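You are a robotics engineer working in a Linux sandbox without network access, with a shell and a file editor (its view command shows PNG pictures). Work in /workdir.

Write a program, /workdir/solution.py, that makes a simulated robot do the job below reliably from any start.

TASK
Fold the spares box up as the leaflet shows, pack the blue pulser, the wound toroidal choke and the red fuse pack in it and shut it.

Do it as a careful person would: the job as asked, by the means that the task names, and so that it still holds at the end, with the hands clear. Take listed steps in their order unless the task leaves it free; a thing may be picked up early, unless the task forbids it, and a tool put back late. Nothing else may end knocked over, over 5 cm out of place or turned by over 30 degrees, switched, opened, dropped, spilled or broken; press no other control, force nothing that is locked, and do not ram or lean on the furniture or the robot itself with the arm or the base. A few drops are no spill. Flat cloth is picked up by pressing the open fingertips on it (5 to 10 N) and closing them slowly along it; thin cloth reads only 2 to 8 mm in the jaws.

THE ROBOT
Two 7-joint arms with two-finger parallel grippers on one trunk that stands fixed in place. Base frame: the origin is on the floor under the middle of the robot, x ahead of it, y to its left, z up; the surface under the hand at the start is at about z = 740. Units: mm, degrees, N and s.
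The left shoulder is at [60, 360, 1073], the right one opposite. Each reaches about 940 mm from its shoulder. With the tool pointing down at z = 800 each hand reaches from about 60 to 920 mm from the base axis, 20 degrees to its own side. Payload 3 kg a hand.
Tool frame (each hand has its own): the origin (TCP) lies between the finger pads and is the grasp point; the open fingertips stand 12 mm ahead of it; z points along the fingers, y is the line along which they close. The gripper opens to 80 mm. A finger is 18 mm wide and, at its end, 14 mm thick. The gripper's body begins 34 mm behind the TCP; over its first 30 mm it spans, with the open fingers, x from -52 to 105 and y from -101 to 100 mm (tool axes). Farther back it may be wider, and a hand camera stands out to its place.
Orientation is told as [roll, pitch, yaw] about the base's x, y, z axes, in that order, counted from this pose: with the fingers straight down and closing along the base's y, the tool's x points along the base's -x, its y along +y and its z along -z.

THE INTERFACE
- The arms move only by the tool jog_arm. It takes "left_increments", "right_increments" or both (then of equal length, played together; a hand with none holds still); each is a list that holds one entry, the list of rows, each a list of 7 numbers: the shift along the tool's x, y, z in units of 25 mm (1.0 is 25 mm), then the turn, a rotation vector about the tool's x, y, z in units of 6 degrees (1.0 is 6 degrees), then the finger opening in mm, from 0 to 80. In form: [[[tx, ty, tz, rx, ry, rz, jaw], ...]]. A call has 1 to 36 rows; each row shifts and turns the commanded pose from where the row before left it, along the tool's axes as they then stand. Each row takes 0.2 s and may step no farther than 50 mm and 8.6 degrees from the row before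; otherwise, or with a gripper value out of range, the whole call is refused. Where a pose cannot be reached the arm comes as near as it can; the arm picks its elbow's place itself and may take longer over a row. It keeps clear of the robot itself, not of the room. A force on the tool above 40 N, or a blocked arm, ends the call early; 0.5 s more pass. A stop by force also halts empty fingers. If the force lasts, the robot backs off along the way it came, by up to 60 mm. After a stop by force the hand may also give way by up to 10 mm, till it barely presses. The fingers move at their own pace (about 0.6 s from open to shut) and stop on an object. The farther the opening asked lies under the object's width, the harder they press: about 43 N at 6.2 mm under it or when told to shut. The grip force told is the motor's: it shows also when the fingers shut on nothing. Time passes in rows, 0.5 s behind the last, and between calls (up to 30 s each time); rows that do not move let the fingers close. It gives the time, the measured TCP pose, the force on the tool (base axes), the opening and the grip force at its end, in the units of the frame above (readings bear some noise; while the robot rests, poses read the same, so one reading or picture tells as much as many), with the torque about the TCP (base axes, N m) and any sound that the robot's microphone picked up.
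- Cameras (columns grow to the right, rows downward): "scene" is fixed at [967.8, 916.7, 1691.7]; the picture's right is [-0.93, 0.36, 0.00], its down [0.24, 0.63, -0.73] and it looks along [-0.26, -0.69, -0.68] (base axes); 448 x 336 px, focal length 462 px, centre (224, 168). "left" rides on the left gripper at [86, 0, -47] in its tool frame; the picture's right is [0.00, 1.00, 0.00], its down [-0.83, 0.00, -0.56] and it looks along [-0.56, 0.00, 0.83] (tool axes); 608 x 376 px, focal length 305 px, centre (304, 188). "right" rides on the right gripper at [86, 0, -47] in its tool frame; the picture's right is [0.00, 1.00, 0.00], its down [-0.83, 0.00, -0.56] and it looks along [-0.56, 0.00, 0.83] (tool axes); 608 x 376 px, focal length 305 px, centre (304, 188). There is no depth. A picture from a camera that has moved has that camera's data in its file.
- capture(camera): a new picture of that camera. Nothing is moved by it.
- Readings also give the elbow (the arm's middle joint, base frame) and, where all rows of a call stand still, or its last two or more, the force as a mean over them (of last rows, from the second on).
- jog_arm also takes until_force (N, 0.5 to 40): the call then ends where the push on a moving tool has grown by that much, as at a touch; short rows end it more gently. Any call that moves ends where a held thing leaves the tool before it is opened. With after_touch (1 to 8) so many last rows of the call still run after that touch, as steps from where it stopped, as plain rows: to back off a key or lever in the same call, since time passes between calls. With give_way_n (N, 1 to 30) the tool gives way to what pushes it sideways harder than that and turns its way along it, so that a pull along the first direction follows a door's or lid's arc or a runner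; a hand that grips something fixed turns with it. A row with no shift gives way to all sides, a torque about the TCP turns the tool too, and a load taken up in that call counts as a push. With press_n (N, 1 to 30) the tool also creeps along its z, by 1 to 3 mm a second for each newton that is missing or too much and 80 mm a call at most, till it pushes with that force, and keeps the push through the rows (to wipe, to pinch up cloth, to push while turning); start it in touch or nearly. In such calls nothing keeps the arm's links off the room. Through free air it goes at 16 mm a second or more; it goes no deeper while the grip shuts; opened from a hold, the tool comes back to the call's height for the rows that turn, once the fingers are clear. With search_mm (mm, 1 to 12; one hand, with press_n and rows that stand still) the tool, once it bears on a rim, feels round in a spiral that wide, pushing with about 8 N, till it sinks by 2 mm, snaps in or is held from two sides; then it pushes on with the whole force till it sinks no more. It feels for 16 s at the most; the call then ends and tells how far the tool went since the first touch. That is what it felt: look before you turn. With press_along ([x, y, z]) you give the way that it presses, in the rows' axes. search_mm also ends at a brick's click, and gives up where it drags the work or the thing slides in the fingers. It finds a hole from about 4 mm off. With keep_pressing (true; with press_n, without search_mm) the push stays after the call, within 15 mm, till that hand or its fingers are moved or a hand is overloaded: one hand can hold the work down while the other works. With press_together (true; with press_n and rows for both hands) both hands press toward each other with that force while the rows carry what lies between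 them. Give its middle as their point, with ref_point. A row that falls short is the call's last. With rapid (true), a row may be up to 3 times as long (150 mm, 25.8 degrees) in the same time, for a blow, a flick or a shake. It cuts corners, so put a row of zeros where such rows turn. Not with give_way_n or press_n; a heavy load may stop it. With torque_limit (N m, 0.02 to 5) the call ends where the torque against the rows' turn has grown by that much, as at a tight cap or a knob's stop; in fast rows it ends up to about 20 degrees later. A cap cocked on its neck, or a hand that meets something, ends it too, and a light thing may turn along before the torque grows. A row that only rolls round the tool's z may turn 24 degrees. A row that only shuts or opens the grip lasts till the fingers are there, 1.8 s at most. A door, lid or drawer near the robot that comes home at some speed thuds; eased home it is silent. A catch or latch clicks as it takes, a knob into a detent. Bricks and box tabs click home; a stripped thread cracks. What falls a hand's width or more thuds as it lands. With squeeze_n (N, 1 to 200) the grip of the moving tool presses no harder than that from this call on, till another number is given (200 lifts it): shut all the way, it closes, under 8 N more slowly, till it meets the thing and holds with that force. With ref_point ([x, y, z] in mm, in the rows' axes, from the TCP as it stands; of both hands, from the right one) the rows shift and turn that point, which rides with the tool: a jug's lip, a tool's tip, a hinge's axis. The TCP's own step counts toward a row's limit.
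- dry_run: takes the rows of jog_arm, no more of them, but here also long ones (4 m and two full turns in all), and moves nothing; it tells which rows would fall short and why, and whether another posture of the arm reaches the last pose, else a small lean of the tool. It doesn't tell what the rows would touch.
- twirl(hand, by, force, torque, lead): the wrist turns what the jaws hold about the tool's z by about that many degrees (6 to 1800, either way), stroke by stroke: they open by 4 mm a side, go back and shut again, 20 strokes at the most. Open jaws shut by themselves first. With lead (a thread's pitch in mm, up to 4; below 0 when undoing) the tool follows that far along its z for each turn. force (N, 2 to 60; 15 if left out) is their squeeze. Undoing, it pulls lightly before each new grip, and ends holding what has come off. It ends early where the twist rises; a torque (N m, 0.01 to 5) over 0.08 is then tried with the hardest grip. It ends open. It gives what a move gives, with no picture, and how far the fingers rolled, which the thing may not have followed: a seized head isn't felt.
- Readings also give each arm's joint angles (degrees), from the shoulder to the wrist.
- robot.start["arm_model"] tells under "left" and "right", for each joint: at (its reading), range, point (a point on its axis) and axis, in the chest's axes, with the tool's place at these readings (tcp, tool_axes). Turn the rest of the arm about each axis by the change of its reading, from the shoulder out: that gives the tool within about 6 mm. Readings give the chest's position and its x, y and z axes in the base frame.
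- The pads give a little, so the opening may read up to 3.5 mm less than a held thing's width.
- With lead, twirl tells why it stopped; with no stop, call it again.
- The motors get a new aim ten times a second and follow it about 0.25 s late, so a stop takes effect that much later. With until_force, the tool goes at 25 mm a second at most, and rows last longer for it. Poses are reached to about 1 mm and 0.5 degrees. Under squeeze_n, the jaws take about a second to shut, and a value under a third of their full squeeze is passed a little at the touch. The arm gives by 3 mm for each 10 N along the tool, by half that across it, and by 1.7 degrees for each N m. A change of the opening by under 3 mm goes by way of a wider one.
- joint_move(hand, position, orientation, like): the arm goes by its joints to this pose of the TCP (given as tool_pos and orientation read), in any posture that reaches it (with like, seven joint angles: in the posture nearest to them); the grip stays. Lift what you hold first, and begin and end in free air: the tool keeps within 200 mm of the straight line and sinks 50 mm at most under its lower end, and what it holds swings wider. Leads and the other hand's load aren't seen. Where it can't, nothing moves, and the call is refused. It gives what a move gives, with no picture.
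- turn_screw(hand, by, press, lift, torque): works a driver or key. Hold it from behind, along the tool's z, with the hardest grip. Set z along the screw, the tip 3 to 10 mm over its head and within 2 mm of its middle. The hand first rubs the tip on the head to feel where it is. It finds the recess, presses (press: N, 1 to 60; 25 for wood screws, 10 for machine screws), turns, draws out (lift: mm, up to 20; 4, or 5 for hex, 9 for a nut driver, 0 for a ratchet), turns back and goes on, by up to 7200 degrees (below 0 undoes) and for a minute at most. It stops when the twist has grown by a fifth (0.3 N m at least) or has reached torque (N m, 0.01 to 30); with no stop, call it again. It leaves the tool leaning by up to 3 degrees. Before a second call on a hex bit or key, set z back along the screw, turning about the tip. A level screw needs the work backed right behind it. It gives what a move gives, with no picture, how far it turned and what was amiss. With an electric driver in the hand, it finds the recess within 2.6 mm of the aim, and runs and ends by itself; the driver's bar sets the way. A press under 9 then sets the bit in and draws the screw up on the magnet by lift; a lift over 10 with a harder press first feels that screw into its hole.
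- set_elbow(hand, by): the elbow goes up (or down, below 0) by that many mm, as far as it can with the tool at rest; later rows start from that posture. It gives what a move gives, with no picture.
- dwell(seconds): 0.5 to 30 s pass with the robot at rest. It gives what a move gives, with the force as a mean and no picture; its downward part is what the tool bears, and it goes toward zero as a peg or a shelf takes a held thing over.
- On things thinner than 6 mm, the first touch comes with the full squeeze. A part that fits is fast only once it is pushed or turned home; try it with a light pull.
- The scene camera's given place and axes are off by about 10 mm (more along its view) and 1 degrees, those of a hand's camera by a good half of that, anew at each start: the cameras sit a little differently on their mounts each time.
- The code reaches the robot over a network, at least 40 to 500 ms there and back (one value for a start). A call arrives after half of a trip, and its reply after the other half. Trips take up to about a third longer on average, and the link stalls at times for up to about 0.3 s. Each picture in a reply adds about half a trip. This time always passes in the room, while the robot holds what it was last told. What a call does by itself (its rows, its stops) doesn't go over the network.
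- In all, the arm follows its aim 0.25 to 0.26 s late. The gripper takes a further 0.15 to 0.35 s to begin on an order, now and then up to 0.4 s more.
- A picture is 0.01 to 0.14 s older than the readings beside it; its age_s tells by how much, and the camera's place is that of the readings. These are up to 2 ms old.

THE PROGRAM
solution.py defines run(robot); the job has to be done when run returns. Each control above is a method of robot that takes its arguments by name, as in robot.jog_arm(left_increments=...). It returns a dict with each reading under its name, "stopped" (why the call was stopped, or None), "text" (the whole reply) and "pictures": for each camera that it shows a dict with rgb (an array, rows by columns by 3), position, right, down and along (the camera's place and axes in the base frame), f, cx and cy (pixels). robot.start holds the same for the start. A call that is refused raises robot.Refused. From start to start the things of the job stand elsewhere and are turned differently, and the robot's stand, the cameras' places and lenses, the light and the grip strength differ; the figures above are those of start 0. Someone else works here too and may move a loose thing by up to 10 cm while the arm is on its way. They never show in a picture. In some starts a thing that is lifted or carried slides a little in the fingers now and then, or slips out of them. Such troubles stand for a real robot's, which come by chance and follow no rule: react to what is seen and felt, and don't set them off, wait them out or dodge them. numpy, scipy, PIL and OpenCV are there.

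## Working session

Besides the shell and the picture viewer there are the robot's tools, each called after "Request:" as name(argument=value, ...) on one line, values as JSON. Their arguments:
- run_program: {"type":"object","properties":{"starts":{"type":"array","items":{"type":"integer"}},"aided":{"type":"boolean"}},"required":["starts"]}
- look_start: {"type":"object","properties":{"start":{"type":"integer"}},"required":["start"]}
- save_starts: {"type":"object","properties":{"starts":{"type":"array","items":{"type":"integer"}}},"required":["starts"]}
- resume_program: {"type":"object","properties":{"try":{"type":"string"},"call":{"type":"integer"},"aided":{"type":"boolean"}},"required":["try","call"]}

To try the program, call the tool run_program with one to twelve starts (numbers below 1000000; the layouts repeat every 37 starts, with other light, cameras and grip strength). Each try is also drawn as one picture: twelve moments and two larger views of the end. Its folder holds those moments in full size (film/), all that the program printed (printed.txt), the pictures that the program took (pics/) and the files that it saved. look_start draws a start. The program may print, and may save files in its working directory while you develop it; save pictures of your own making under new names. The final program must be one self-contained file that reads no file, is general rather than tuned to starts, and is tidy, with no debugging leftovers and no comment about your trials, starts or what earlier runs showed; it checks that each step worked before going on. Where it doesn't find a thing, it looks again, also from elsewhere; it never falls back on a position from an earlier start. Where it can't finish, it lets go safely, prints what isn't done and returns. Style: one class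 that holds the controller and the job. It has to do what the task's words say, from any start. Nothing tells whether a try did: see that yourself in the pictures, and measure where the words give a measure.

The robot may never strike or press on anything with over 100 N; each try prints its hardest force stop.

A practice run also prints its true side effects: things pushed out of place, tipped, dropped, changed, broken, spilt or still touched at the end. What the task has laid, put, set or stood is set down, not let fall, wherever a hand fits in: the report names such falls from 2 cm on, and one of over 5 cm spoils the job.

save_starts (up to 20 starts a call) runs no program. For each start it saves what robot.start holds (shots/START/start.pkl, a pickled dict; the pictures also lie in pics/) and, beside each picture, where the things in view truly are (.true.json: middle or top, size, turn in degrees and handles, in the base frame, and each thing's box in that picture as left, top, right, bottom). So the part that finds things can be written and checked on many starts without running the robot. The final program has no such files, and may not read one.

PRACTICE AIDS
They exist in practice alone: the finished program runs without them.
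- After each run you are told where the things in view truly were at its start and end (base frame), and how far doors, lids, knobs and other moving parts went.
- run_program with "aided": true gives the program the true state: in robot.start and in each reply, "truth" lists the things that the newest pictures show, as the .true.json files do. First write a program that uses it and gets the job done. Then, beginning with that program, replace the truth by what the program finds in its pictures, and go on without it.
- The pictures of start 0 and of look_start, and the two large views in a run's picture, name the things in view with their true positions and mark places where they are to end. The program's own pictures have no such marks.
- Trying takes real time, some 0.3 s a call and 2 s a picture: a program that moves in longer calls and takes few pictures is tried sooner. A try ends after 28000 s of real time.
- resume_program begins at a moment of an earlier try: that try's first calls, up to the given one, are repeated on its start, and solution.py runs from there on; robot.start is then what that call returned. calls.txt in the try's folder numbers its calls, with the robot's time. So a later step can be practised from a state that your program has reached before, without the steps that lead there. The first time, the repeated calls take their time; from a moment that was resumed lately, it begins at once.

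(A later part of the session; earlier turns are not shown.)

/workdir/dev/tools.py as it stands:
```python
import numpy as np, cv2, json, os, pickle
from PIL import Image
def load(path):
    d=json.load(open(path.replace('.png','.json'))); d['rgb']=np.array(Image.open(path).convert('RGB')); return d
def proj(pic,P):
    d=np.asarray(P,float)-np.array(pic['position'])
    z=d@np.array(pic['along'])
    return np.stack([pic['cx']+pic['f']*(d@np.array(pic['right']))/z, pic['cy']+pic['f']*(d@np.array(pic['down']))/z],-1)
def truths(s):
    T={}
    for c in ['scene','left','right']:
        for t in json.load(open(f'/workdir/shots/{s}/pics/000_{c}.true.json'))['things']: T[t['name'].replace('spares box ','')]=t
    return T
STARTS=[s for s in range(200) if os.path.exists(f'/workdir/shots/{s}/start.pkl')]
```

```bash
cd /workdir && cat src/c_vision.py
```

```text
    # ------------------------------------------------------------------ seeing the box

    def panel_frames(self, angles):
        """For each panel, the axes and shift that take it from the flat blank to its place in the base frame."""
        frames = {}
        for name, (parent, point, axis, _) in PANELS.items():
            turn = rotation(axis * angles[name])
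            axes, shift = frames[parent] if parent else (self.box_axes, self.origin)
            frames[name] = axes @ turn, axes @ (point - turn @ point) + shift
        return frames

    def outlines(self, angles):
        return {name: PANELS[name][3] @ axes.T + shift for name, (axes, shift) in self.panel_frames(angles).items()}

    def look(self, camera):
        return prepared(camera, self.robot.capture(camera=camera)['pictures'][camera])

    def camera(self, view):
        """A view's eye, axes and focal length, with the corrections found for its camera."""
        fix, axes = self.camera_fix[view['camera']], view['axes']
        return view['position'] + axes @ fix[:3], axes @ rotation(fix[3:6]), view['f'] * (1 + fix[6] / 100)

    def project(self, view, points):
        eye, axes, focal = self.camera(view)
        seen = (points - eye) @ axes
        return focal * seen[..., :2] / np.maximum(seen[..., 2:], 1) + (view['cx'], view['cy'])

    def rays(self, view, pixels):
        eye, axes, focal = self.camera(view)
        return eye, (pixels - (view['cx'], view['cy'])) / focal @ axes[:, :2].T + axes[:, 2]

    @staticmethod
    def cast(frames, eye, rays):
        """How far each ray goes till it meets the box, and what it meets: BACKDROP, INNER_FACE or OUTER_FACE."""
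        depth, face = np.full(len(rays), np.inf), np.full(len(rays), BACKDROP)
        for name, (axes, shift) in frames.items():
            corners = PANELS[name][3] @ axes.T + shift - eye
            walls = np.cross(corners, np.roll(corners, 1, 0))
            inside = np.flatnonzero((walls * np.sign(walls[0] @ corners[1]) @ rays.T > 0).all(0))
            height = corners[0] @ axes[:, 2]
            distance = height / (rays[inside] @ axes[:, 2])
            nearer = distance < depth[inside]
            depth[inside[nearer]], face[inside[nearer]] = distance[nearer], INNER_FACE if height < 0 else OUTER_FACE
        return depth, face

    def estimate(self):
        return np.concatenate([self.origin[:2], [self.yaw, *self.angle.values()], *self.camera_fix.values()])

    def assume(self, estimate):
        self.origin, self.yaw = vec(*estimate[:2], TABLE), estimate[2]
        self.angle = dict(zip(PANELS, estimate[3:]))
        self.camera_fix = dict(zip(CAMERAS, estimate[3 + len(PANELS):].reshape(len(CAMERAS), -1)))

    def mismatch(self, views):
        """In how many grid points the pictures and the estimate differ about where the card's brown side shows."""
        frames = self.panel_frames(self.angle)
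        return sum(abs((self.cast(frames, *self.rays(view, view['grid']))[1] == INNER_FACE) - view['brown']).sum()
                   for view in views)

    def search(self, views, shift, turn, panels, effort):
        """Seeks the box within this shift and turn of its last place, with these panels anywhere in their ranges."""
        start = self.estimate()
        free = [0, 1, 2] + [3 + list(PANELS).index(panel) for panel in panels]
        bounds = np.r_[start[:3, None] + np.outer((shift, shift, turn), (-1, 1)), ANGLE_LIMITS][free]

        def cost(values):
            estimate = start.copy()
            estimate[free] = values
            self.assume(estimate)
            return self.mismatch(views) + 8 * np.sum(abs(values - start[free]) / np.ptp(bounds, axis=1))

        return cost(lowest(cost, bounds, start[free], effort))

    def edge_points(self):
        frames = self.panel_frames(self.angle)
        return np.concatenate([EDGE_SAMPLES[name] @ axes.T + shift for name, (axes, shift) in frames.items()])

    def edge_offsets(self, view, points, blur):
        """For pairs of points along edges: the normal in the picture, the way to the edge seen, and its weight."""
        pixels = self.project(view, points)
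        normals = (pixels[:, 1] - pixels[:, 0])[:, ::-1] * (1, -1)
        normals /= np.linalg.norm(normals, axis=1, keepdims=True) + 1e-9
        steps = np.arange(-2.5 * blur - 1, 2.5 * blur + 1.1, .5)
        lines = pixels[:, :1] + steps[:, None] * normals[:, None]
        light, warmth = (np.gradient(sample(view[key], lines), .5, axis=1) for key in ('light', 'warmth'))
        contrast = np.hypot(light, 1.5 * warmth)
        peaks = (contrast[:, 1:-1] > contrast[:, :-2]) & (contrast[:, 1:-1] >= contrast[:, 2:])
        weights = peaks * ramp(contrast[:, 1:-1], .012, .1) * np.exp(-.5 * (steps[1:-1] / blur) ** 2)
        total = weights.sum(1)
        return normals, weights @ steps[1:-1] / (total + 1e-9), total / (total + .15)

    def in_sight(self, view, points, margin=3):
        pixels, eye = self.project(view, points), self.camera(view)[0]
        framed = ((pixels > margin) & (pixels < vec(*view['light'].shape[::-1]) - margin)).all(1)
        return framed & (self.cast(self.panel_frames(self.angle), eye, points - eye)[0] > .999)

    def refine(self, views, spread, blurs):
        """Draws the box's edges onto those in the pictures. Returns the misfit and the share of edges found."""
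        start, free = self.estimate(), np.flatnonzero(spread)
        for blur in blurs:
            estimate, points = self.estimate(), self.edge_points()
            shown = [self.in_sight(view, points[:, 0]) for view in views]
            found = [self.edge_offsets(view, points, blur) for view in views]
            normals, offsets, weights = map(np.concatenate, zip(*found))

            def across(trial):
                self.assume(trial)
                moved = self.edge_points()[:, 0]
                return (np.concatenate([self.project(view, moved) for view in views]) * normals).sum(1)

            nudged = np.array([across(estimate + .1 * nudge) for nudge in np.eye(len(start))[free]])
            slopes = (nudged - across(estimate)) / .1
            weighted = slopes * weights * np.concatenate(shown) / (2 * blur) ** 2
            stiffness = spread[free] ** -2.
            estimate[free] += np.linalg.solve(weighted @ slopes.T + np.diag(stiffness),
                                              weighted @ offsets + stiffness * (start - estimate)[free])
            estimate[3:3 + len(PANELS)] = np.clip(estimate[3:3 + len(PANELS)], *ANGLE_LIMITS.T)
            self.assume(estimate)
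        close = weights[np.concatenate([seen & (view['camera'] in HANDS) for view, seen in zip(views, shown)])]
        return np.sum(.45 - weights[np.concatenate(shown)]), close.sum() / (len(close) + 5)

    def find_blank(self, views):
        """Seeks the flat blank all over the table."""
        found = []
        for self.yaw in (0, 90, 180, 270):
            self.origin = vec(580, 0, TABLE)
            found.append((self.search(views, 280, 55, (), 12), self.yaw, self.origin))
        _, self.yaw, self.origin = min(found, key=lambda option: option[0])

    def calibrate(self, views):
        spread = np.r_[30, 30, 5, np.zeros(len(PANELS)), np.outer((1, 1, 2), CAMERA_SPREAD).ravel()]
        return self.refine(views, spread, (14, 12, 10, 8, 8, 6, 6, 4, 4, 3, 3, 2, 2, 1.5, 1.5))[1]

    def fit_box(self, views, expected, reaches):
        """Fits the box, within each (shift, turn) of its last place, from how it was and from how it should be now.

        Returns the share of edges that the best fit finds.
        """
        before, fits = self.estimate(), []
        guesses = [({}, ()), (expected, ()), (expected, expected)] if expected else [({}, ())]
        for (shift, turn), (angles, free) in itertools.product(reaches, guesses):
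            self.assume(before)
            self.angle.update(angles)
            self.search(views, shift, turn, free, 20 if free or shift > 10 else 6)
            loose = [12 if name in expected else 5 if abs(angle) > 8 else .5 for name, angle in self.angle.items()]
            spread = np.r_[5, 5, 2, 0, loose[1:], np.zeros(7 * len(CAMERAS))]
            misfit, share = self.refine(views, spread, (9, 7, 5, 5, 4, 3, 3, 2, 2, 1.5))
            fits.append((self.mismatch(views) + misfit, share, self.estimate()))
        _, share, estimate = min(fits, key=lambda fit: fit[0])
        self.assume(estimate)
        return share

    def look_from(self, height, lid_place, tray_place):
        places = {self.lid_hand: lid_place, self.tray_hand: tray_place}
        self.station({hand: dict(place, lx=0, ly=0, jaw=80) for hand, place in places.items()}, height)
        return [self.look(hand) for hand in HANDS]

    def look_along(self):
        x = self.stagger() + 20
        return self.look_from(HIGH_Z, to(-x, 125, az=90), to(x, -115, az=-90))

    def look_over(self):
        """Pictures along and across the flat blank. The hands come in high, since the leaflet may stand under them."""
        def way_in(x, y, z):
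            return to(z=max(z, LEAFLET[:, 2].max() + 30), n=3), to(*vec(x, y) * min(1, 280 / np.hypot(x, y)))

        self.move({hand: way_in(*self.place(hand)[:3]) for hand in HANDS})
        return self.look_along() + self.look_from(150.0, to(-130, 35, az=180), to(90, -35, az=0))

    # ------------------------------------------------------------------ seeing the other things

    def find_leaflet(self, views):
        """Seeks the rim of the leaflet's light face all around the box, first coarsely and then finely."""
        rim, directions = along_outline(LEAFLET, 40)
        inward = np.cross(unit(np.cross(directions[0], -directions[-1])), directions)
        blank_faces = [cv2.morphologyEx(view['light'], cv2.MORPH_CLOSE, np.ones((5, 5))) for view in views]

        def best_place(yaw, places, gap):
            axes, score = rotation((0, 0, yaw)), np.zeros(len(places))
            bands = [(places[:, None] + rim + inward * step) @ axes.T + self.origin for step in (gap, -gap)]
            for view, light in zip(views, blank_faces):
                inner, outer = (self.project(view, band) for band in bands)
                framed = ((outer > 0) & (outer < light.shape[::-1])).all(2)
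                rise = sample(light, inner) - sample(light, outer)
                score += (framed * np.clip(np.where(rim[:, 2] > 60, abs(rise) / 2, rise) - .04, -.1, .15)).sum(1)
            return score.max(), yaw, places[score.argmax()]

        yaw, place = 0, vec(0, 290, 0)
        for turns, (width, depth), gap in ((range(0, 360, 4), (300, 130), 14), (range(-5, 6), (27, 27), 5)):
            places = place + np.mgrid[-width:width:gap, -depth:depth:gap, :1].reshape(3, -1).T
            _, yaw, place = max((best_place(yaw + turn, places, gap) for turn in turns), key=lambda found: found[0])
        self.leaflet = (1.02 * LEAFLET + place - (0, 6, 0)) @ rotation((0, 0, yaw)).T + self.origin

    def blobs(self, view, part, tilt):
        """For each patch of the part's colour and about its size: where it would lie, and its hull."""
        colour = view['colours'][part]
        shapes = np.uint8(colour | view['black'] if part == CHOKE and tilt != FLAT else colour)
        reach = 3 if view['camera'] == 'scene' else 9
        _, labels = cv2.connectedComponents(cv2.dilate(shapes, np.ones((reach, reach))))
        for label in np.unique(labels[colour]):
            hull = cv2.convexHull(cv2.findNonZero(shapes * (labels == label)))[:, 0]
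            eye, ray = self.rays(view, (hull.min(0) + hull.max(0)) / 2)
            depth = (TABLE + 12 - eye[2]) / min(ray[2], -1e-3)
            spot, area = eye + depth * ray, cv2.contourArea(hull) * (depth / view['f']) ** 2
            if np.linalg.norm(spot - self.first_origin) < 600 and 80 < area < 7000:
                yield vec(*spot[:2], TABLE + CARD * self.over_floor(spot)), hull

    def fit_part(self, view, part, tilt, spot, hull):
        """The place and turn at which the part, tilted by this rotation, covers the hull best.

        Both are cast from the eye onto a map of the surface below, where what is hidden doesn't count.
        Returns (share in common, centre, yaw, size).
        """
        size, (eye, rays) = abs(rotation(tilt).round()) @ PARTS[part], self.rays(view, hull)

        def mapped(sight):
            points = (eye - spot + sight * (spot[2] - eye[2]) / np.minimum(sight[:, 2:], -.05))[:, 1::-1] + 90
            outline = cv2.convexHull(np.int32(16 * points))
            return cv2.fillConvexPoly(np.zeros((180, 180), np.uint8), outline, 1, shift=4) > 0

        def model(values):
            middle, axes = vec(*values[:2], spot[2] + size[2] / 2), rotation((0, 0, values[2])) @ rotation(tilt)
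            return mapped(coloured_points(part, tilt, (eye - middle) @ axes) @ axes.T + middle - eye)

        def cost(values):
            covered = model(values)
            common, either = np.count_nonzero(covered & seen), np.count_nonzero(covered & shown | seen)
            hidden, whole = np.count_nonzero(covered & ~shown), np.count_nonzero(covered)
            return .15 * hidden / (whole + 1) - common / (either + 1)

        def around(guess, reach):
            return lowest(cost, guess[:, None] + np.outer(reach, (-1, 1)), guess, 20)

        seen = mapped(rays)
        shown = seen | self.in_sight(view, spot + np.mgrid[-90:90, -90:90, 2:3].reshape(3, -1).T, 0).reshape(seen.shape)
        rough = around(vec(*spot[:2], 0), (24, 24, 110))
        best = min((around(rough + (0, 0, turn), (8, 8, 12)) for turn in (0, 90)), key=cost)
        centre = vec(*best[:2], spot[2])
        yaw = self.base_yaw(view, centre) if part == CHOKE and tilt == FLAT else best[2]
        return -cost(best) - .45 * np.mean(~shown[model(best)]) - .1 * (view['camera'] == 'scene'), centre, yaw, size

    def base_yaw(self, view, centre):
        """The turn of the choke's square black base."""
        def square(yaw, side):
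            return along_outline(rectangle(centre, yaw, (side, side, 0), centre[2] + 2), side / 11.5)[0]

        def contrast(yaw):
            light = sample(view['light'], self.project(view, np.stack([square(yaw, 37), square(yaw, 47)])))
            return np.clip(light[1] - light[0], 0, .8).sum()

        return max(range(0, 90, 2), key=contrast)

    def find_part(self, part, views, least):
        """Takes the part's place from its best picture, if its shape fits that well. It is likeliest to lie flat."""
        def fits(tilts, share):
            tried = (self.fit_part(view, part, tilt, *blob)
                     for view in views for tilt in tilts for blob in self.blobs(view, part, tilt))
            return [fit for fit in tried if fit[0] > share]

        found, needed = fits([FLAT], least), .77 if part == CHOKE else .92
        if max([least] + [fit[0] for fit in found]) < needed - .07:
            found += fits(TIPPED[part], needed)
        if found:
            self.parts[part] = max(found, key=lambda fit: fit[0])[1:]
        return bool(found)

    def seek(self, part):
        """Looks for a part with all cameras: at once, with the arms drawn back, and from over the box."""
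        def draw_back():
            for hand in HANDS:
                self.park(hand)
                self.travel(hand, to(az=self.in_box(vec(0, 0, 0, 180, 0, 0, 0))[3]))

        def over_box():
            self.hover('left', vec(*self.origin[:2], TABLE + self.free_z, 180, 0, 0, 80))

        for move in (self.rise, draw_back, over_box):
            move()
            if self.find_part(part, [self.look(camera) for camera in CAMERAS], .5):
                return
        raise RuntimeError(f'the {part} was not found')

    def locate(self, part, hand):
        if not self.find_part(part, [self.look(hand)], .6):
            self.seek(part)

    def find_all(self):
        """Finds the blank, sets the cameras right by it, and then finds the leaflet and the parts."""
        views = [prepared(camera, picture) for camera, picture in self.reading['pictures'].items()]
        for _ in range(3):
            self.find_blank(views)
            self.calibrate(views)
            self.share_work()
            views += self.look_over()
            if self.calibrate(views) > GOOD_FIT:
                break
            views = [self.look(camera) for camera in CAMERAS]
            self.camera_fix = {camera: np.zeros(7) for camera in CAMERAS}
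        else:
            raise RuntimeError('the flat box was not found')
        self.first_origin, self.free_z = self.origin, 130.0
        self.find_leaflet(views)
        for part in PARTS:
            self.find_part(part, views, .6)

    def survey(self, expected):
        """Finds the box again, farther off too if it has moved, and any part that is plainly in sight."""
        views = [self.look(camera) for camera in (CAMERAS if self.free_z > 150 else HANDS)]
        before, near, far = self.estimate(), (10, 4), (130, 35)
        if self.fit_box(views, expected, [near]) < GOOD_FIT:
            self.assume(before)
            views += [self.look('scene')] + self.look_along()
            if self.fit_box(views, expected, [near, far]) < POOR_FIT:
                raise RuntimeError('the box was not found again')
        for part in PARTS:
            self.find_part(part, views, .86)
```

```bash
cd /workdir && cat src/d_job.py src/e_run.py
```

```text
    # ------------------------------------------------------------------ folding

    def step(self, what, done, action, expected=None, tries=3):
        """Repeats an action, which should leave panels at the expected angles, until the pictures show it done."""
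        for _ in range(tries):
            if done():
                return
            try:
                action()
            except InterruptedError as trouble:
                print(f'{what}: {trouble}')
                self.let_go()
            self.rise()
            self.survey(expected or {})
        if not done():
            raise RuntimeError(f'{what} did not work')

    def crowding(self, axis):
        """From 0 to 1, how much room to the side the far arm needs when the hands work along the box's x or y."""
        in_line = self.box_axes[:2, axis] @ unit(self.origin[:2]) * (-1, 1)[axis]
        far_hand = self.lid_hand if in_line > 0 else self.tray_hand
        return np.interp(abs(in_line), {'left': (.85, 1), 'right': (.55, .92)}[far_hand], (0, 1))

    def stagger(self):
        return 15 + 30 * self.crowding(1)

    def crease(self, panel):
        """Hand, point on the crease, outward azimuth, width and the hand's lean along the crease, to its own side."""
        if panel == 'flap':
            return self.lid_hand, vec(-15, FLAP_Y), 90, FLAP_WIDTH, vec(-14, 0)
        hand, side, az = (self.lid_hand, -1, 180) if 'left' in panel else (self.tray_hand, 1, 0)
        if 'side' in panel:
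            x, width, spots, best, sway = SIDE_X, SIDE_WIDTH, range(-50, 51, 5), -side * 30 * self.crowding(0), 0
        else:
            x, width, spots = WING_X, WING_WIDTH, range(190, 236, 5)
            best, sway = (200 + 25 * self.crowding(0), 0) if side < 0 else (200, -12)

        def room(y):
            pose = self.in_base(hand, vec(side * (x + width + 16), y, 0, az, 0, sway, 2 if sway else 30))
            return min(8, self.clearance(hand, pose, self.obstacles())) - abs(y - best) / 20

        return hand, vec(side * x, max(spots, key=room)), az, width, vec(0, sway)

    def lift_edge(self, hand, across, outward, width, angle, crush=0):
        """Catches a flat panel's edge by friction and bends it up, so that a gap stays under it.

        The finger's arc shrinks by crush on the way, which drives the crease down onto the table.
        """
        for _ in range(3):
            self.skim_table(hand, across(0, 0)['z'])
            depth = self.bear_on(hand, lambda d: across(FINGER + width - d, SKIM), vec(*outward, 0), 6, 13)
            arc = [(width - crush * ramp(a, 8, 40)) * heading(a) for a in (2, 5, 8, 12, *range(17, angle + 1, 7))]
            self.go(hand, *(across(FINGER + out - depth, SKIM + up) for out, up in arc))
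            caught = self.force(hand) @ vec(*outward, 1) > 3
            self.origin = self.origin - self.box_axes[:, :2] @ outward * (depth - 3)
            self.go(hand, across(width + 17, 4 + width * sin(angle), n=3), across(width + 17, 7, n=2),
                    across(width + 17, 2.5, n=2))
            if caught:
                return

    def fold_panel(self, panel, bend_to, lean, hold_at, hold_lean):
        """Folds a side, wing or flap by bend_to degrees, from which it springs back by about two fifths."""
        hand, hinge, az, width, sway = self.crease(panel)
        outward, dip = heading(az), FINGER_END * sin(np.linalg.norm(sway))

        def across(distance, z, tilt=0, **more):
            lx, ly = tilt * outward + sway
            return to(*(hinge + outward * distance), z + dip, lx=lx, ly=ly, **more)

        def under_edge(angle):
            return across(FINGER + (width - 4) * cos(angle), max(2.5, (width - 4) * sin(angle) - 6.5),
                          np.interp(angle, (12, 60), (0, min(lean, 10))))

        def on_face(angle, **more):
            radius, off = .66 * width, CARD / 2 + FINGER * abs(sin(angle + lean))
            return across(radius * cos(angle) + off * sin(angle), radius * sin(angle) - off * cos(angle), lean, **more)

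        hold_az = az + (225 if panel == 'flap' else 180)
        (x, y), (lx, ly) = hinge + hold_at, hold_lean * heading(hold_az)
        hold = to(x, min(y, FLAP_Y - 55), az=hold_az, lx=lx, ly=ly, jaw=80 if 'side' in panel else 60)
        now = self.angle[panel]
        first = float(np.clip(now - 15, 12, 60))
        start = across(width - 4, 7) if now < 10 else across(width * cos(now) + 15, under_edge(first)['z'] - dip)
        self.hold_and_reach(hand, dict(start, az=az, jaw=0 if dip else 30), hold)
        if now < 10:  # coming from over the card, the fingers cannot land on a part that lies close by
            self.go(hand, across(width + 15, 7, n=4), across(width + 15, 4, n=2), across(width + 15, SKIM, n=4))
            self.lift_edge(hand, across, outward, width, 38)
        path = [dict(under_edge(first), n=3)] + [under_edge(a) for a in np.linspace(first, 76, 8)[1:]]
        if bend_to > 90:
            sweep = np.linspace(95, bend_to, 2 + int(bend_to - 95) // 15)
            path += [on_face(a, n=2 if a < 135 else 5) for a in sweep] + [to(n=14)]
            path += [on_face(a) for a in sweep[::-2]] + [across(22, .8 * width, lean, n=2)]
        self.go(hand, *path, across(width + 15, width, n=3))

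    def fold_sides(self):
        left, right, y = 'left side', 'right side', 65 * self.crowding(0)
        self.step('raising the first side', lambda: self.angle[left] > 22,
                  lambda: self.fold_panel(left, 76, 10, (112, -y), 14), {left: 38})
        self.step('folding the second side', lambda: self.angle[right] > 72,
                  lambda: self.fold_panel(right, 156, 15, (-115, y), 12),
                  {right: 82, 'right front ear': -25, 'right back ear': -25})
        self.step('folding the first side', lambda: self.angle[left] > 72,
                  lambda: self.fold_panel(left, 156, 20, (128, -y), 5),
                  {left: 82, 'left front ear': -20, 'left back ear': -20})

    def fold_ear(self, ear, side, end):
        """Swings an ear inward with the pad of the outer finger; low at first, lest the side lean in."""
        hand, jaw, bend_to = self.lid_hand if end > 0 else self.tray_hand, 32, 157 + 3 * end

        def at(angle, z):
            off = CARD / 2 + 7 * abs(cos(angle)) + FINGER * abs(sin(angle))
            return to(side * (SIDE_X - 40 * sin(angle) + off * cos(angle) - 7 - jaw / 2),
                      end * (EAR_Y + 40 * cos(angle) + off * sin(angle)), z)

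        hold = to(end * min(self.stagger(), 35), -end * 115, az=-end * 90, lx=0, ly=-end * 18, jaw=70)
        gap = 7 + SIDE_WIDTH * max(0, cos(self.angle[PANELS[ear][0]]))
        start = dict(at(min(-20, self.angle[ear]), 11), az=end * 90, lx=0, ly=end * 12, jaw=jaw + 2 * gap)
        self.hold_and_reach(hand, start, hold)
        self.go(hand, to(jaw=jaw, n=2), *(at(a, 11) for a in (-15, 0, 15, 30, 45)), at(60, 14), at(75, 18), at(90, 20),
                *(at(a, 20) for a in np.linspace(102, bend_to, 5)), to(n=18),
                *(at(a, 24) for a in np.linspace(bend_to - 15, 45, 5)))

    def fold_ears(self):
        for end, name in ((-1, 'front'), (1, 'back')):
            for side, ear in ((-1, f'left {name} ear'), (1, f'right {name} ear')):
                self.step(f'folding a {name} ear', lambda: self.angle[ear] > 73,
                          lambda: self.fold_ear(ear, side, end), {ear: 85})

    def back_hold(self):
        return to(-self.stagger(), 114, az=90, lx=0, ly=20, jaw=50)

    def curl_front(self):
        """Creases the inner wall and stands it up. A push down on its edge keeps the narrow wall top flat."""
        hand, width = self.tray_hand, 46

        def across(distance, z, **more):
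            return to(0, -INNER_Y - distance, z, **more)

        def on_edge(angle):
            overlap = np.interp(angle, (25, 90), (5, 18))
            return across(FINGER - 4 + width * cos(angle), max(2.5, 2 + width * sin(angle) - overlap))

        def on_face(angle):
            return across(*(vec(FINGER, 3) + 27 * heading(angle) + CARD / 2 * heading(angle - 90)), n=2)

        now = self.front_slope()
        first = float(np.clip(now - 20, 12, 50))
        start = across(width + 15, SKIM if now < 12 else on_edge(first)['z'], az=-90, lx=0, ly=0, jaw=12)
        self.hold_and_reach(hand, start, self.back_hold(), press=25)
        if now < 12:
            self.lift_edge(hand, across, vec(0, -1), width, 66, crush=5)
        self.go(hand, dict(on_edge(first), n=3), *(on_edge(a) for a in np.linspace(first, 90, 10)[1:]),
                *(on_face(a) for a in (115, 132, 149)), to(n=8), across(2, 32, n=2), across(28, 55, n=2))

    def front_slope(self):
        return sum(self.angle[panel] for panel in FRONT)

    def raise_front(self):
        hand, room = self.tray_hand, self.crowding(1)

        def at(angle):
            return to(y=-WALL_Y - 50 * cos(angle) + 20 * sin(angle / 9), z=22 + 49 * sin(angle), ly=angle / 9)

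        self.hold_and_reach(hand, to(20 * room, -135, 22, az=0, lx=10 * room, ly=0, jaw=60), self.back_hold())
        self.go(hand, to(y=-130, jaw=0, n=6), *(at(a) for a in np.linspace(10, 88, 9)), to(n=10),
                to(y=-105, jaw=70, ly=0, n=4), to(y=-115, z=110, n=2))

    def roll_front(self):
        """Stands the front wall up, rolls the inner wall down over the ears and presses its tabs into the slots."""
        hand, x = self.tray_hand, max(0, self.stagger() - 22)

        def pad(y, z, jaw=60, n=2):
            """Places the end of the inner finger's pad. As the jaws narrow, the outer finger stands the wall up."""
            return to(x, *vec(y, z) - jaw / 2 * heading(16), ly=-16, jaw=jaw, n=n)

        on_back_ears = to(0, EAR_Y + 2, az=90, lx=0, ly=20, jaw=80)
        self.hold_and_reach(hand, dict(pad(-155, 57, 20), az=0, lx=0), on_back_ears, height=48, press=12)
        self.go(self.lid_hand, to(y=EAR_Y - 1, z=42, jaw=61, n=5))
        self.go(hand, pad(-124, 58, n=3), pad(-103, 65), pad(-70, 66, n=3), pad(-58, 55),
                pad(-56, 53, 48), pad(-54, 51, 38), pad(-53, 49, 29, 3), pad(-52, 18, 29, 7))
        told = self.go(hand, to(y=-73, z=13, jaw=0, n=3), to(n=2))
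        for _ in range(4):  # rocking works the wall top round between the fingers
            told += self.go(hand, to(y=-EAR_Y, z=12, ly=-8, n=4))
            told += self.go(hand, to(y=-EAR_Y, z=10, ly=0, n=4))
            if self.reading[hand + '_width'] < 12:
                break
        # The hold has splayed the back ears, so they are pushed in again.
        self.go(self.lid_hand, to(y=80, z=58, n=2), to(y=112, n=2), to(z=34, n=2), to(y=EAR_Y + 2, n=5), to(n=2),
                to(y=100, n=3), to(-20, 115, 80, n=2))
        # The palm presses. In a slack grip that bears on the outside, the tabs can find their slots.
        for depth in (7, 9, 11):
            told += self.go(hand, to(z=3, n=3))
            told += self.go(hand, to(y=2 - EAR_Y, n=3), to(y=6 - EAR_Y, z=-depth, n=6), to(n=4), squeeze_n=2)
            told += self.go(hand, to(z=2, n=3), to(y=-EAR_Y, n=2), squeeze_n=200)
            if 'click' in told:
                break
        self.go(hand, to(z=9, n=2), to(jaw=70, n=4))
        if 'click' in told:  # a last press on its top sets the double wall square
            self.go(hand, to(z=62, n=3), to(jaw=0, n=5), to(y=1 - EAR_Y, z=55, n=2))
            self.bear_on(hand, lambda depth: to(z=52 - depth), vec(0, 0, 1), 11, 32)

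    def fold_front(self):
        def edge_height():
            return self.outlines(self.angle)['inner wall'][1, 2] - TABLE

        self.step('lifting the inner wall', lambda: self.front_slope() > 55,
                  self.curl_front, dict(zip(FRONT, (0, 15, 58))))
        self.step('raising the front wall', lambda: edge_height() > 68,
                  self.raise_front, dict(zip(FRONT, (41, 12, 38))))
        self.step('locking the inner wall', lambda: self.front_slope() > 255,
                  self.roll_front, dict(zip(FRONT, (89, 85, 95))))

    def slide_needed(self, lid_places, tray_places, most, height):
        """The slide along y that brings these places (x, y, az, lx, ly) in easy reach.

        The hands need room from that height up, and the box had best end no farther than most from its first place.
        """
        slid, obstacles = self.box_axes[:, 1] @ (self.origin - self.first_origin), self.obstacles()

        def drawbacks(slide):
            poses = [(hand, self.in_base(hand, vec(x, y + slide, 0, *turn, 30)))
                     for hand, places in ((self.lid_hand, lid_places), (self.tray_hand, tray_places))
                     for x, y, *turn in places]
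            stretches = [self.stretch(hand, pose) for hand, pose in poses]
            room = min(10, *(self.clearance(hand, self.backed(pose, height), obstacles) for hand, pose in poses))
            astray = max(most, slid + slide) - min(0, slide) / 2
            return max(ARM_SPAN, *stretches), astray - 2 * room, -min(ARM_CRAMPED, *stretches), abs(slide)

        best = min(np.arange(-260, 240, 5.), key=drawbacks)
        return best if abs(best) > 18 or drawbacks(0)[0] > ARM_SPAN + 5 else 0

    def slide_blank(self, distance):
        """Draws the flat blank along its length with the fingertips. A hand that pushes leans, lest it dig in."""
        y, lean = (-20, 15) if distance > 0 else (-115, 0)
        places = self.station({self.lid_hand: to(-50, y + 250, az=90, lx=0, ly=0, jaw=60),
                               self.tray_hand: to(45, y, az=-90, lx=0, ly=lean, jaw=60)})
        self.move({hand: [dict(place, z=14), to(z=7, n=3), to(z=.5 + FINGER * sin(place['ly']), n=3),
                          to(y=place['y'] + distance, n=int(abs(distance) / 8) + 2), to(z=14, n=3)]
                   for hand, place in places.items()})
        self.origin = self.origin + self.box_axes[:, 1] * distance * .8

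    def slide_tray(self, distance):
        """Draws the box along its own length by its front wall."""
        hand, grip, rows = self.tray_hand, to(0, -EAR_Y, az=0, lx=0, ly=0, jaw=50), int(abs(distance) / 20) + 2
        aside = to(-65 - self.stagger(), 130 + max(distance, 0), az=90, lx=0, ly=0, jaw=50)
        self.station({hand: grip, self.lid_hand: aside})
        self.go(hand, dict(grip, z=22, n=5), to(jaw=0, n=5), to(y=distance - EAR_Y, n=rows), to(n=2), to(jaw=50, n=4))
        self.origin = self.origin + self.box_axes[:, 1] * distance

    def bring_in_reach(self, slide, *needs):
        self.step('sliding the box into reach', lambda: not self.slide_needed(*needs),
                  lambda: slide(self.slide_needed(*needs)))

    def raise_lid(self):
        """Folds the back wall: one hand holds a side down while the other swings the lid up by its flap.

        That opens the flap's crease, so the flap is bent over again on the way back.
        """
        hand, holder, room = self.lid_hand, self.tray_hand, self.crowding(0)
        top, top_lean = 96 - 12 * room, 30 - 16 * room
        hold_lean = 16 + 12 * room + self.crowding(1) * (-14 if self.lid_is_far() else 7)
< truncated lines 263-321 >
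...."""
        axes, span = self.tool_axes(pose), pose[6] / 2 + FINGER_END
        fingers = ((-FINGER, FINGER), (-span, span), (4, 46)) if pose[6] else ((-32, 32), (-42, 42), (-4, 46))
        knuckles = (-FINGER, FINGER), (-span - 14, span + 14), (30, 46)
        boxes = np.array(HAND_BOXES + [fingers, knuckles])
        outside = abs(((points - pose[:3]) @ axes * (1, 1, -1))[:, None] - boxes.mean(2)) - np.ptp(boxes, axis=2) / 2
        gap = (np.linalg.norm(np.maximum(outside, 0), axis=2) + np.minimum(outside.max(2), 0)).min()
        wrist = self.wrist(hand, pose)
        forearm = unit(SHOULDER[hand] - wrist)
        nearest = wrist + np.outer(np.clip((points - wrist) @ forearm, -50, 400), forearm)
        to_own_shoulder = (np.linalg.norm((vec(wrist, pose[:3]) - SHOULDER[hand])[:, :2], axis=1) - (0, 70)).min()
        return min(gap, np.linalg.norm(points - nearest, axis=1).min() - 70, (to_own_shoulder - 250) / 3)

    def cheapest(self, options, points, room):
        """Of options (cost, hand, poses), the best once a lack of room around the poses is added to the cost."""
        best = np.inf, None, None
        for cost, hand, poses in sorted(options, key=lambda option: option[0]):
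            total = cost
            for pose in poses:
                if total < best[0]:
                    total = max(total, cost + 3 * (room - self.clearance(hand, pose, points)))
            if total < best[0]:
                best = total, hand, poses
        return best

    def plan_grasp(self, part, back_wall):
        """The least awkward grasp as (cost, hand, pose).

        The wrist leans back for a far part, and for one that stands on edge, so that it lies down when set down.
        """
        centre, yaw, size = self.parts[part]
        options = []
        for hand, turn in itertools.product(HANDS, range(0, 360, 15)):
            skew, az = abs(wrap(4 * turn)) / 4, wrap(yaw + turn, MID_AZIMUTH[hand])
            jaw, twist = min(80, size[0] * abs(sin(turn)) + size[1] * abs(cos(turn)) + 20), abs(az - MID_AZIMUTH[hand])
            for lean, short in ((0, 0), (-10, 0), (10, 0), (20, 0), (30, 0), (40, 0), (42, 10), (45, 21)):
                tip = centre + vec(*-short * heading(az), max(4, 2 + FINGER * abs(sin(lean)), size[2] - 30))
                pose = vec(*tip, az, *-lean * heading(az), jaw)
                roll = abs(self.posture(hand, pose)[6] - MID_ROLL)
                if self.stretch(hand, pose) < ARM_SPAN + 5 and max(twist, roll) < 150:
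                    cost = .6 * abs(lean) + .7 * skew + short + twist / 40
                    cost += self.stands(part) * 3 * max(0, 40 - lean * abs(heading(turn)[np.argmin(size[:2])]))
                    cost += 30 * sum(abs(pose - tried)[:4].max() < 10 for tried in self.tried_grasps)
                    cost += (hand == 'left') * (8 + max(0, -centre[1]) / 5)
                    lift = [shifted(pose, (0, 0, up)) for up in (0, 50, 100)]
                    options.append((cost, hand, lift + [self.backed(pose, HOVER)]))
        if not options:
            raise RuntimeError(f'the {part} is out of reach')
        cost, hand, poses = self.cheapest(options, self.obstacles(part, back_wall), 10)
        return cost, hand, poses[0]

    def plan_carry(self, part, back_wall, hand, grasp, x, y, az):
        """A low way from a grasp to over a place, as (cost, poses). The hand comes upright on the way."""
        start, options = self.in_box(grasp), []
        low = 84 + np.hypot(*start[4:6]) / 2
        if abs(self.resolve(hand, to(az=az))[3] - MID_AZIMUTH[hand]) > 150:
            az += 180
        for z, turn, (share_x, share_y), out in itertools.product(
                (low, 130, 200), (0, -40, 40, -80, 80), ((.5, .5), (0, .7), (0, .2), (.7, 0)), (0, -30, 30, 70)):
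            via = start[:2] + (vec(x, y) - start[:2]) * (share_x, share_y) + (out * np.sign(start[0]), 0)
            pose, poses = vec(*grasp[:2], TABLE + z, *grasp[3:6], 0), []
            midway = to(*via, az=start[3] + turn, lx=start[4] / 2, ly=start[5] / 2)
            for waypoint in (midway, to(x, y, lx=0, ly=0), to(az=az)):
                poses += self.interpolate(hand, [waypoint], pose)
                pose = poses[-1]
            strain = max(0, *(self.stretch(hand, pose) - ARM_SPAN - 5 for pose in poses))
            options.append(((z - low) / 4 + len(poses) / 8 + abs(out) / 30 + 20 * strain, hand, poses))
        return self.cheapest(options, self.obstacles(part, back_wall), 12)[::2]

    def park(self, hand):
        """Takes a hand away from the other one, then up and out to its own side."""
        back, out = (PARKING[hand] - self.origin) @ self.box_axes
        if np.linalg.norm(self.in_box(self.aim[hand])[:3] - out) > 30:
            aside = to(y=min(0, self.place(hand)[1])) if hand == self.tray_hand else to()
            self.travel(hand, self.upward(hand), aside, to(*back[:2], lx=0, ly=0), to(*back), to(*out))

    def backed(self, pose, rise):
        """The pose drawn back along the tool until it is that much higher."""
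        axis = self.tool_axes(pose)[:, 2]
        return shifted(pose, axis * rise / axis[2])

    def hover(self, hand, pose):
        """Takes one hand to a pose by a high way, with the other out of its way."""
        way = []
        self.park(self.other(hand))
        if np.linalg.norm((pose - self.aim[hand])[[0, 1, 3]]) > 25:
            way = [self.within_reach(hand, dict(self.waypoint(end), z=HIGH_Z)) for end in (self.aim[hand], pose)]
        self.travel(hand, *way, dict(self.waypoint(pose), n=3))

    def pick(self, part):
        """Grips a part, after a look from close by. Returns the hand and its pose."""
        _, hand, grasp = self.plan_grasp(part, self.angle['back wall'])
        for _ in range(4):
            self.hover(hand, self.backed(grasp, HOVER))
            self.locate(part, hand)
            _, hand, grasp = self.plan_grasp(part, self.angle['back wall'])
            if np.linalg.norm((self.backed(grasp, HOVER) - self.aim[hand])[[0, 1, 3]]) < 20:
                break
        self.tried_grasps.append(grasp)
        self.hover(hand, self.backed(grasp, HOVER))
        self.go(hand, dict(self.waypoint(self.backed(grasp, 32)), n=2), resumes=0)
        self.jog({hand: self.interpolate(hand, [dict(self.waypoint(grasp), n=4)])}, until_force=5)
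        if self.aim[hand][2] > grasp[2] + 4:
            raise InterruptedError('the fingers came down on something')
        self.go(hand, to(jaw=0, n=4), resumes=0)
        if not min(self.parts[part][2][:2]) - 7 < self.reading[hand + '_width'] < grasp[6] - 5:
            raise InterruptedError('the grasp missed')
        self.carrier, self.tried_grasps = hand, []
        return hand, grasp

    def transfer(self, part, x, y, az, floor):
        """Carries a part to a place and sets it down with a light grip, in which it can settle flat."""
        hand, grasp = self.pick(part)
        width = self.reading[hand + '_width']
        _, poses = self.plan_carry(part, self.angle['back wall'], hand, grasp, x, y, az)
        way = [self.waypoint(pose) for pose in poses]
        self.travel(hand, to(z=way[0]['z'], n=3), *way, to(z=floor + 12 + np.hypot(*grasp[4:6]) / 2, n=3))
        self.parts[part] = self.origin + self.box_axes @ (x, y, floor), *self.parts[part][1:]
        self.go(hand, to(n=2), to(z=floor + 3.5, n=5), squeeze_n=8, resumes=0)
        self.carrier = None
        self.go(hand, to(jaw=min(80, width + 10), n=4), to(z=75, n=4), squeeze_n=200)
        self.locate(part, hand)

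    def let_go(self):
        """Opens the hands, after lowering a part that is held until it touches down."""
        for hand in HANDS:
            jaw = max(70, self.aim[hand][6])
            if hand == self.carrier and self.reading[hand + '_width'] > 15:
                self.jog({hand: self.interpolate(hand, [to(z=5, n=12)])}, until_force=3)
                jaw = min(80, self.reading[hand + '_width'] + 16)
            self.jog({hand: self.interpolate(hand, [to(jaw=jaw, n=4)])}, squeeze_n=200)
        self.carrier = None

    def barred_by_lid(self, part):
        def cost(back_wall):
            grasp_cost, hand, grasp = self.plan_grasp(part, back_wall)
            return grasp_cost + self.plan_carry(part, back_wall, hand, grasp, *PLACES[part])[0]

        return cost(42) > cost(self.angle['back wall']) + 18

    def fetch(self, part):
        """Brings a part beside the box; toward the leaflet, since the table may end on the other side."""
        side = np.sign(self.box_axes[:, 0] @ (self.leaflet.mean(0) - self.origin))
        best, az, obstacles = vec(side * (150 if self.stands(part) else 127), 30), 90 + 90 * side, self.obstacles(part)

        def room(spot):
            pose = self.in_base('right', vec(*spot, 4, az, 0, 0, 0))
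            return min(25, self.clearance('right', pose, obstacles)) - np.linalg.norm(spot - best) / 10

        spots = [best + (side * out, along) for out in range(0, 81, 20) for along in range(-110, 41, 10)]
        self.transfer(part, *max(spots, key=room), az, 0)

    def nudge(self, part):
        """Slides a part that lies in the box to its place, with the fingertips on its top."""
        hand = self.tray_hand
        self.hover(hand, self.in_base(hand, vec(0, 0, 110, -90, 0, 0, 0)))
        self.locate(part, hand)
        centre = self.parts[part][0]
        if self.over_floor(centre) and not self.stands(part):
            self.go(hand, to(*((centre - self.origin) @ self.box_axes)[:2], 70, n=3), to(z=55, n=2))
            self.jog({hand: self.interpolate(hand, [to(z=15, n=26)])}, until_force=2.5)
            self.go(hand, to(z=self.place(hand)[2] - 1.5, n=3), to(*PLACES[part][:2], n=14), to(z=75, n=4))
            self.locate(part, hand)

    def put_in(self, part):
        if self.stands(part):
            self.fetch(part)
        elif self.over_floor(self.parts[part][0]):
            self.nudge(part)
        else:
            self.transfer(part, *PLACES[part], CARD)

    def stands(self, part):
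        """Whether a part stands on edge, too tall for the box."""
        return self.parts[part][2][2] > 44

    def packed(self, part):
        """Whether a part lies about in its place, out of the way of the lid, its flap and its wings."""
        centre, yaw, size = self.parts[part]
        corners = ((rectangle(centre, yaw, size, TABLE) - self.origin) @ self.box_axes)[:, :2]
        clear = not self.stands(part) and abs(corners[:, 0]).max() < 72 and corners[:, 1].min() > -65
        return clear and np.linalg.norm(corners.mean(0) - PLACES[part][:2]) < 20

    def pack(self):
        for part in PARTS.keys() - self.parts.keys():
            self.seek(part)
        for part in PARTS:
            self.step(f'fetching the {part}', lambda: not self.barred_by_lid(part), lambda: self.fetch(part), tries=5)
        self.step('folding the back wall', lambda: self.lid_slope() > 14, self.raise_lid, dict(zip(BACK, (24, 0, 66))))
        for part in 2 * list(PARTS):  # the second round puts back a part that a later one has pushed aside
            self.step(f'packing the {part}', lambda: self.packed(part), lambda: self.put_in(part), tries=6)

    # ------------------------------------------------------------------ shutting

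    def shut_lid(self):
        """One hand swings the lid over; the other keeps the box from sliding and then tucks the flap in."""
        pusher, tucker, x = self.lid_hand, self.tray_hand, 26
        rest = min(self.lid_slope(), 35)
        wall_rises = (rest, 98) if self.angle['lid'] < 18 else (70, 155)  # a creased lid draws the wall up later

        def on_lid(slope, **more):
            wall = np.interp(slope, wall_rises, (rest, 90))
            lean = np.interp(slope, (28, 55, 130, 158, 170, 178), (12, 22, 22, 31, 31, 22))
            along = max(slope, 90 - lean)
            overlap = np.interp(slope, (30, 48, 60, 95), (20, 11, 11, 42))  # the dip draws the flap clear of the palm
            corner = vec(WALL_Y, CARD / 2) + (TOP_Y - WALL_Y) * heading(wall) + (FLAP_Y - TOP_Y) * heading(slope)
            off = CARD / 2 + FINGER * abs(sin(along + lean))
            return to(-x, *corner - overlap * heading(along) + off * heading(along - 90), ly=lean, **more)

        def tuck(y, z, n=3):
            return to(x, y - FINGER * cos(18), z - FINGER * sin(18), n=n)

        start, to_shoulder = on_lid(rest - 3), unit(((SHOULDER[tucker] - self.origin) @ self.box_axes)[:2] - (x, -100))
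        sway = 22 * to_shoulder[0] * max(0, -to_shoulder[1])  # leaning straight toward the shoulder keeps the elbow in
        start['y'] += 12 + FLAP_WIDTH * cos(rest + 50)
        self.station({pusher: dict(start, az=90, lx=0, jaw=40),
                      tucker: dict(tuck(-100, 30), az=-90, lx=0, ly=0, jaw=0)})
        self.move({pusher: [dict(start, n=6)], tucker: [tuck(-100, 110), dict(tuck(-100, 75), lx=sway, ly=-18)]})
        self.untwist(tucker)
        self.go(tucker, tuck(-100, 30), tuck(-82, 30))
        self.go(pusher, on_lid(rest - 3, n=3), *(on_lid(a) for a in np.linspace(rest + 2, 130, 20)))
        self.go(tucker, tuck(-118, 30), tuck(-118, 70))
        self.go(pusher, *(on_lid(a) for a in np.linspace(135, 158, 6)))
        for reach in (-62, -55, -49):
            self.go(tucker, tuck(reach, 69, 8))
            self.move({pusher: [on_lid(166, n=5), to(n=2)], tucker: [tuck(reach, 66, 5)]})
            if self.force(pusher)[2] < 10:
                break
            self.go(pusher, on_lid(158, n=2))
        self.move({pusher: [on_lid(170, n=4)], tucker: [tuck(-69, 65, 4)]})
        self.go(tucker, tuck(-100, 66))
        self.go(pusher, on_lid(176, n=3), on_lid(181, n=4), to(n=10), to(z=75, n=3), to(y=130, z=150, ly=8, n=5))
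        self.go(tucker, to(y=-95, z=85, lx=sway / 2, ly=-9, n=3))
        self.untwist(tucker)
        self.travel(tucker, to(y=-70, z=130, lx=0, ly=0, n=3))

    def lid_slope(self):
        return self.angle['back wall'] + self.angle['lid']

    def is_shut(self):
        return self.lid_slope() > 173 and self.angle['back wall'] > 78

    def shut(self):
        self.step('shutting the lid', self.is_shut, self.shut_lid, dict(zip(BACK, (89, 92, 87))))

    # ------------------------------------------------------------------ the job

    def run(self):
        to_do = {'finding the things': self.find_all, 'folding the tray': self.fold_tray,
                 'folding the lid': self.fold_lid, 'packing the parts': self.pack, 'shutting the box': self.shut}
        try:
            for name, stage in list(to_do.items()):
                stage()
                del to_do[name]
        except (RuntimeError, InterruptedError, self.robot.Refused) as trouble:
            print(f'Stopped, since {trouble}. Not done: {", ".join(to_do)}.')
            with contextlib.suppress(InterruptedError, self.robot.Refused):
                self.let_go()
                self.rise()


def run(robot):
    BoxPacker(robot).run()
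```

```bash
cd /workdir && cat /tmp/leaf2.py; cat /tmp/leaf4.py; cat dev/S; cat dev/final; cat dev/vis.py | head -60
```

```text
import pickle,numpy as np,sys,glob
sys.path.insert(0,'/workdir/dev')
from vis import *
def setup(run):
    d='/workdir/runs/'+run
    for r in pickle.load(open(d+'/records.pkl','rb')):
        r=pickle.loads(r)
        if r['state']['leaflet'] is not None: break
    s=blank(); s.__dict__.update(r['state'])
    return s,[prepared(f.split('_')[-1][:-4],load(f)) for f in sorted(glob.glob(d+'/pics/*.png'))[:7]]
if __name__=='__main__':
    s,V=setup(sys.argv[1])
    true=(LEAFLET-(0,96.5,0))@rotation((0,0,189)).T+(537,-390,TABLE)
    sheet([draw(s,v,[s.leaflet,true]) for v in V],4,.75)
import pickle,numpy as np
R=pickle.load(open('/tmp/leaf3.pkl','rb'))
for w in [(1,0,0,0),(1,-.1,0,0),(1,0,-.1,0),(1,0,0,-.3),(1,0,0,-.6),(1,-.1,-.1,0),(1,-.2,-.2,0),(1,-.1,-.1,-.3),(1,-.1,-.1,-.6)]:
    m=sorted((round(float((np.array(w)@sc)[n].max()-(np.array(w)@sc)[~n].max()),1),r[:3]+r[9:]) for r,sc,n in R)
    print(w,m[:6],'median',m[len(m)//2][0])
#!/bin/bash
# short log: only troubles and the last state
for d in /workdir/runs/$1*; do echo "== $(basename $d)"; python3 - $d/log.txt <<'P'
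import sys,re
st={};n=0
for l in open(sys.argv[1]):
    l=re.sub(' +',' ',l.strip()).replace('[ ','[')
    if l.startswith(('yaw','refused joint_move')) or not l: continue
    if not l.startswith('#'): print('  '+l[:160]); continue
    f=l.split()[1]; st.update({k:v for k,v in re.findall(r' ([A-Z]+)=(-?\d+)',l)})
    if f=='bear_on' and l.endswith((': th',': t')): continue
    if '//' in l and 'click' not in l:
        n+=1
        if n<14: print('  '+re.sub(r' (e[lr]|flip.)=-?\d+|approached as far as the arm can|; the commanded.*','',l)[:210])
print('  end',' '.join(k+v for k,v in st.items()))
P
done
#!/bin/bash
cd /workdir; cat src/[a-e]_*.py > solution.py; python3 -m py_compile solution.py && cp solution.py /tmp/final_$(date +%H%M).py
"""Offline vision bench."""
import sys,glob,time; sys.path.insert(0,'/workdir/dev')
from tools import *
exec(''.join(open(f).read() for f in sorted(glob.glob('/workdir/src/[a-d]_*.py'))))
np.set_printoptions(precision=1,suppress=True,linewidth=200)
SHORT = {'floor':'_','left side': 'LS', 'right side': 'RS', 'left front ear': 'LF', 'right front ear': 'RF', 'left back ear': 'LB', 'right back ear': 'RB', 'front wall': 'FW', 'wall top': 'WT', 'inner wall': 'IW', 'back wall': 'BW', 'lid': 'LID', 'left wing': 'LW', 'right wing': 'RW', 'flap': 'FL'}
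def moments(run):
    """[(record, {camera: picture})] for each group of captures."""
    d=glob.glob(f'/workdir/runs/{run}')[0]; R=[pickle.loads(r) for r in pickle.load(open(d+'/records.pkl','rb'))]
    fs=sorted(glob.glob(d+'/pics/*.png')); st={f.split('_')[-1][:-4]:load(f) for f in fs if '/000_' in f}; fs=[f for f in fs if '/000_' not in f]
    G=[]; last=-9
    for (n,c),f in zip(R[-1]['pics'],fs):
        if n!=last+1: G.append([n,{}])
        G[-1][0]=n; G[-1][1][c]=load(f); last=n
    return [(R[0],st)]+[(next(r for r in R if r['n']>=n),p) for n,p in G]
def blank(n=0):
    class Rb: start=pickle.load(open(f'/workdir/shots/{n}/start.pkl','rb'))
    return BoxPacker(Rb)
def set_true(s,r):
    b=r['T']['spares box']; s.origin=vec(*b['centre'][:2],740); s.yaw=b['yaw']; s.mirror=r['state']['mirror']; s.angle=dict.fromkeys(PANELS,0.); s.angle.update(r['true'])
def draw(s,v,extra=()):
    im=v['rgb'].copy(); F=s.panel_frames(s.angle); eye=s.camera(v)[0]
    P=np.concatenate([along_outline(o,3)[0] for o in s.outlines(s.angle).values()]); P=P[s.cast(F,eye,P-eye)[0]>.99]
    for o in extra: P=np.r_[P,along_outline(o,4)[0]]
    for x,y in s.project(v,P).round().astype(int):
        if 0<=x<im.shape[1] and 0<=y<im.shape[0]: im[y,x]=(0,255,0)
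    return im
def sheet(ims,cols=3,sc=1):
    W=np.zeros((376*((len(ims)+cols-1)//cols),608*cols,3),'u1')
    for i,m in enumerate(ims): W[376*(i//cols):376*(i//cols)+m.shape[0],608*(i%cols):608*(i%cols)+m.shape[1]]=m
    Image.fromarray(cv2.resize(W,None,fx=sc,fy=sc,interpolation=cv2.INTER_AREA)).save('/workdir/pics/a.png')
```

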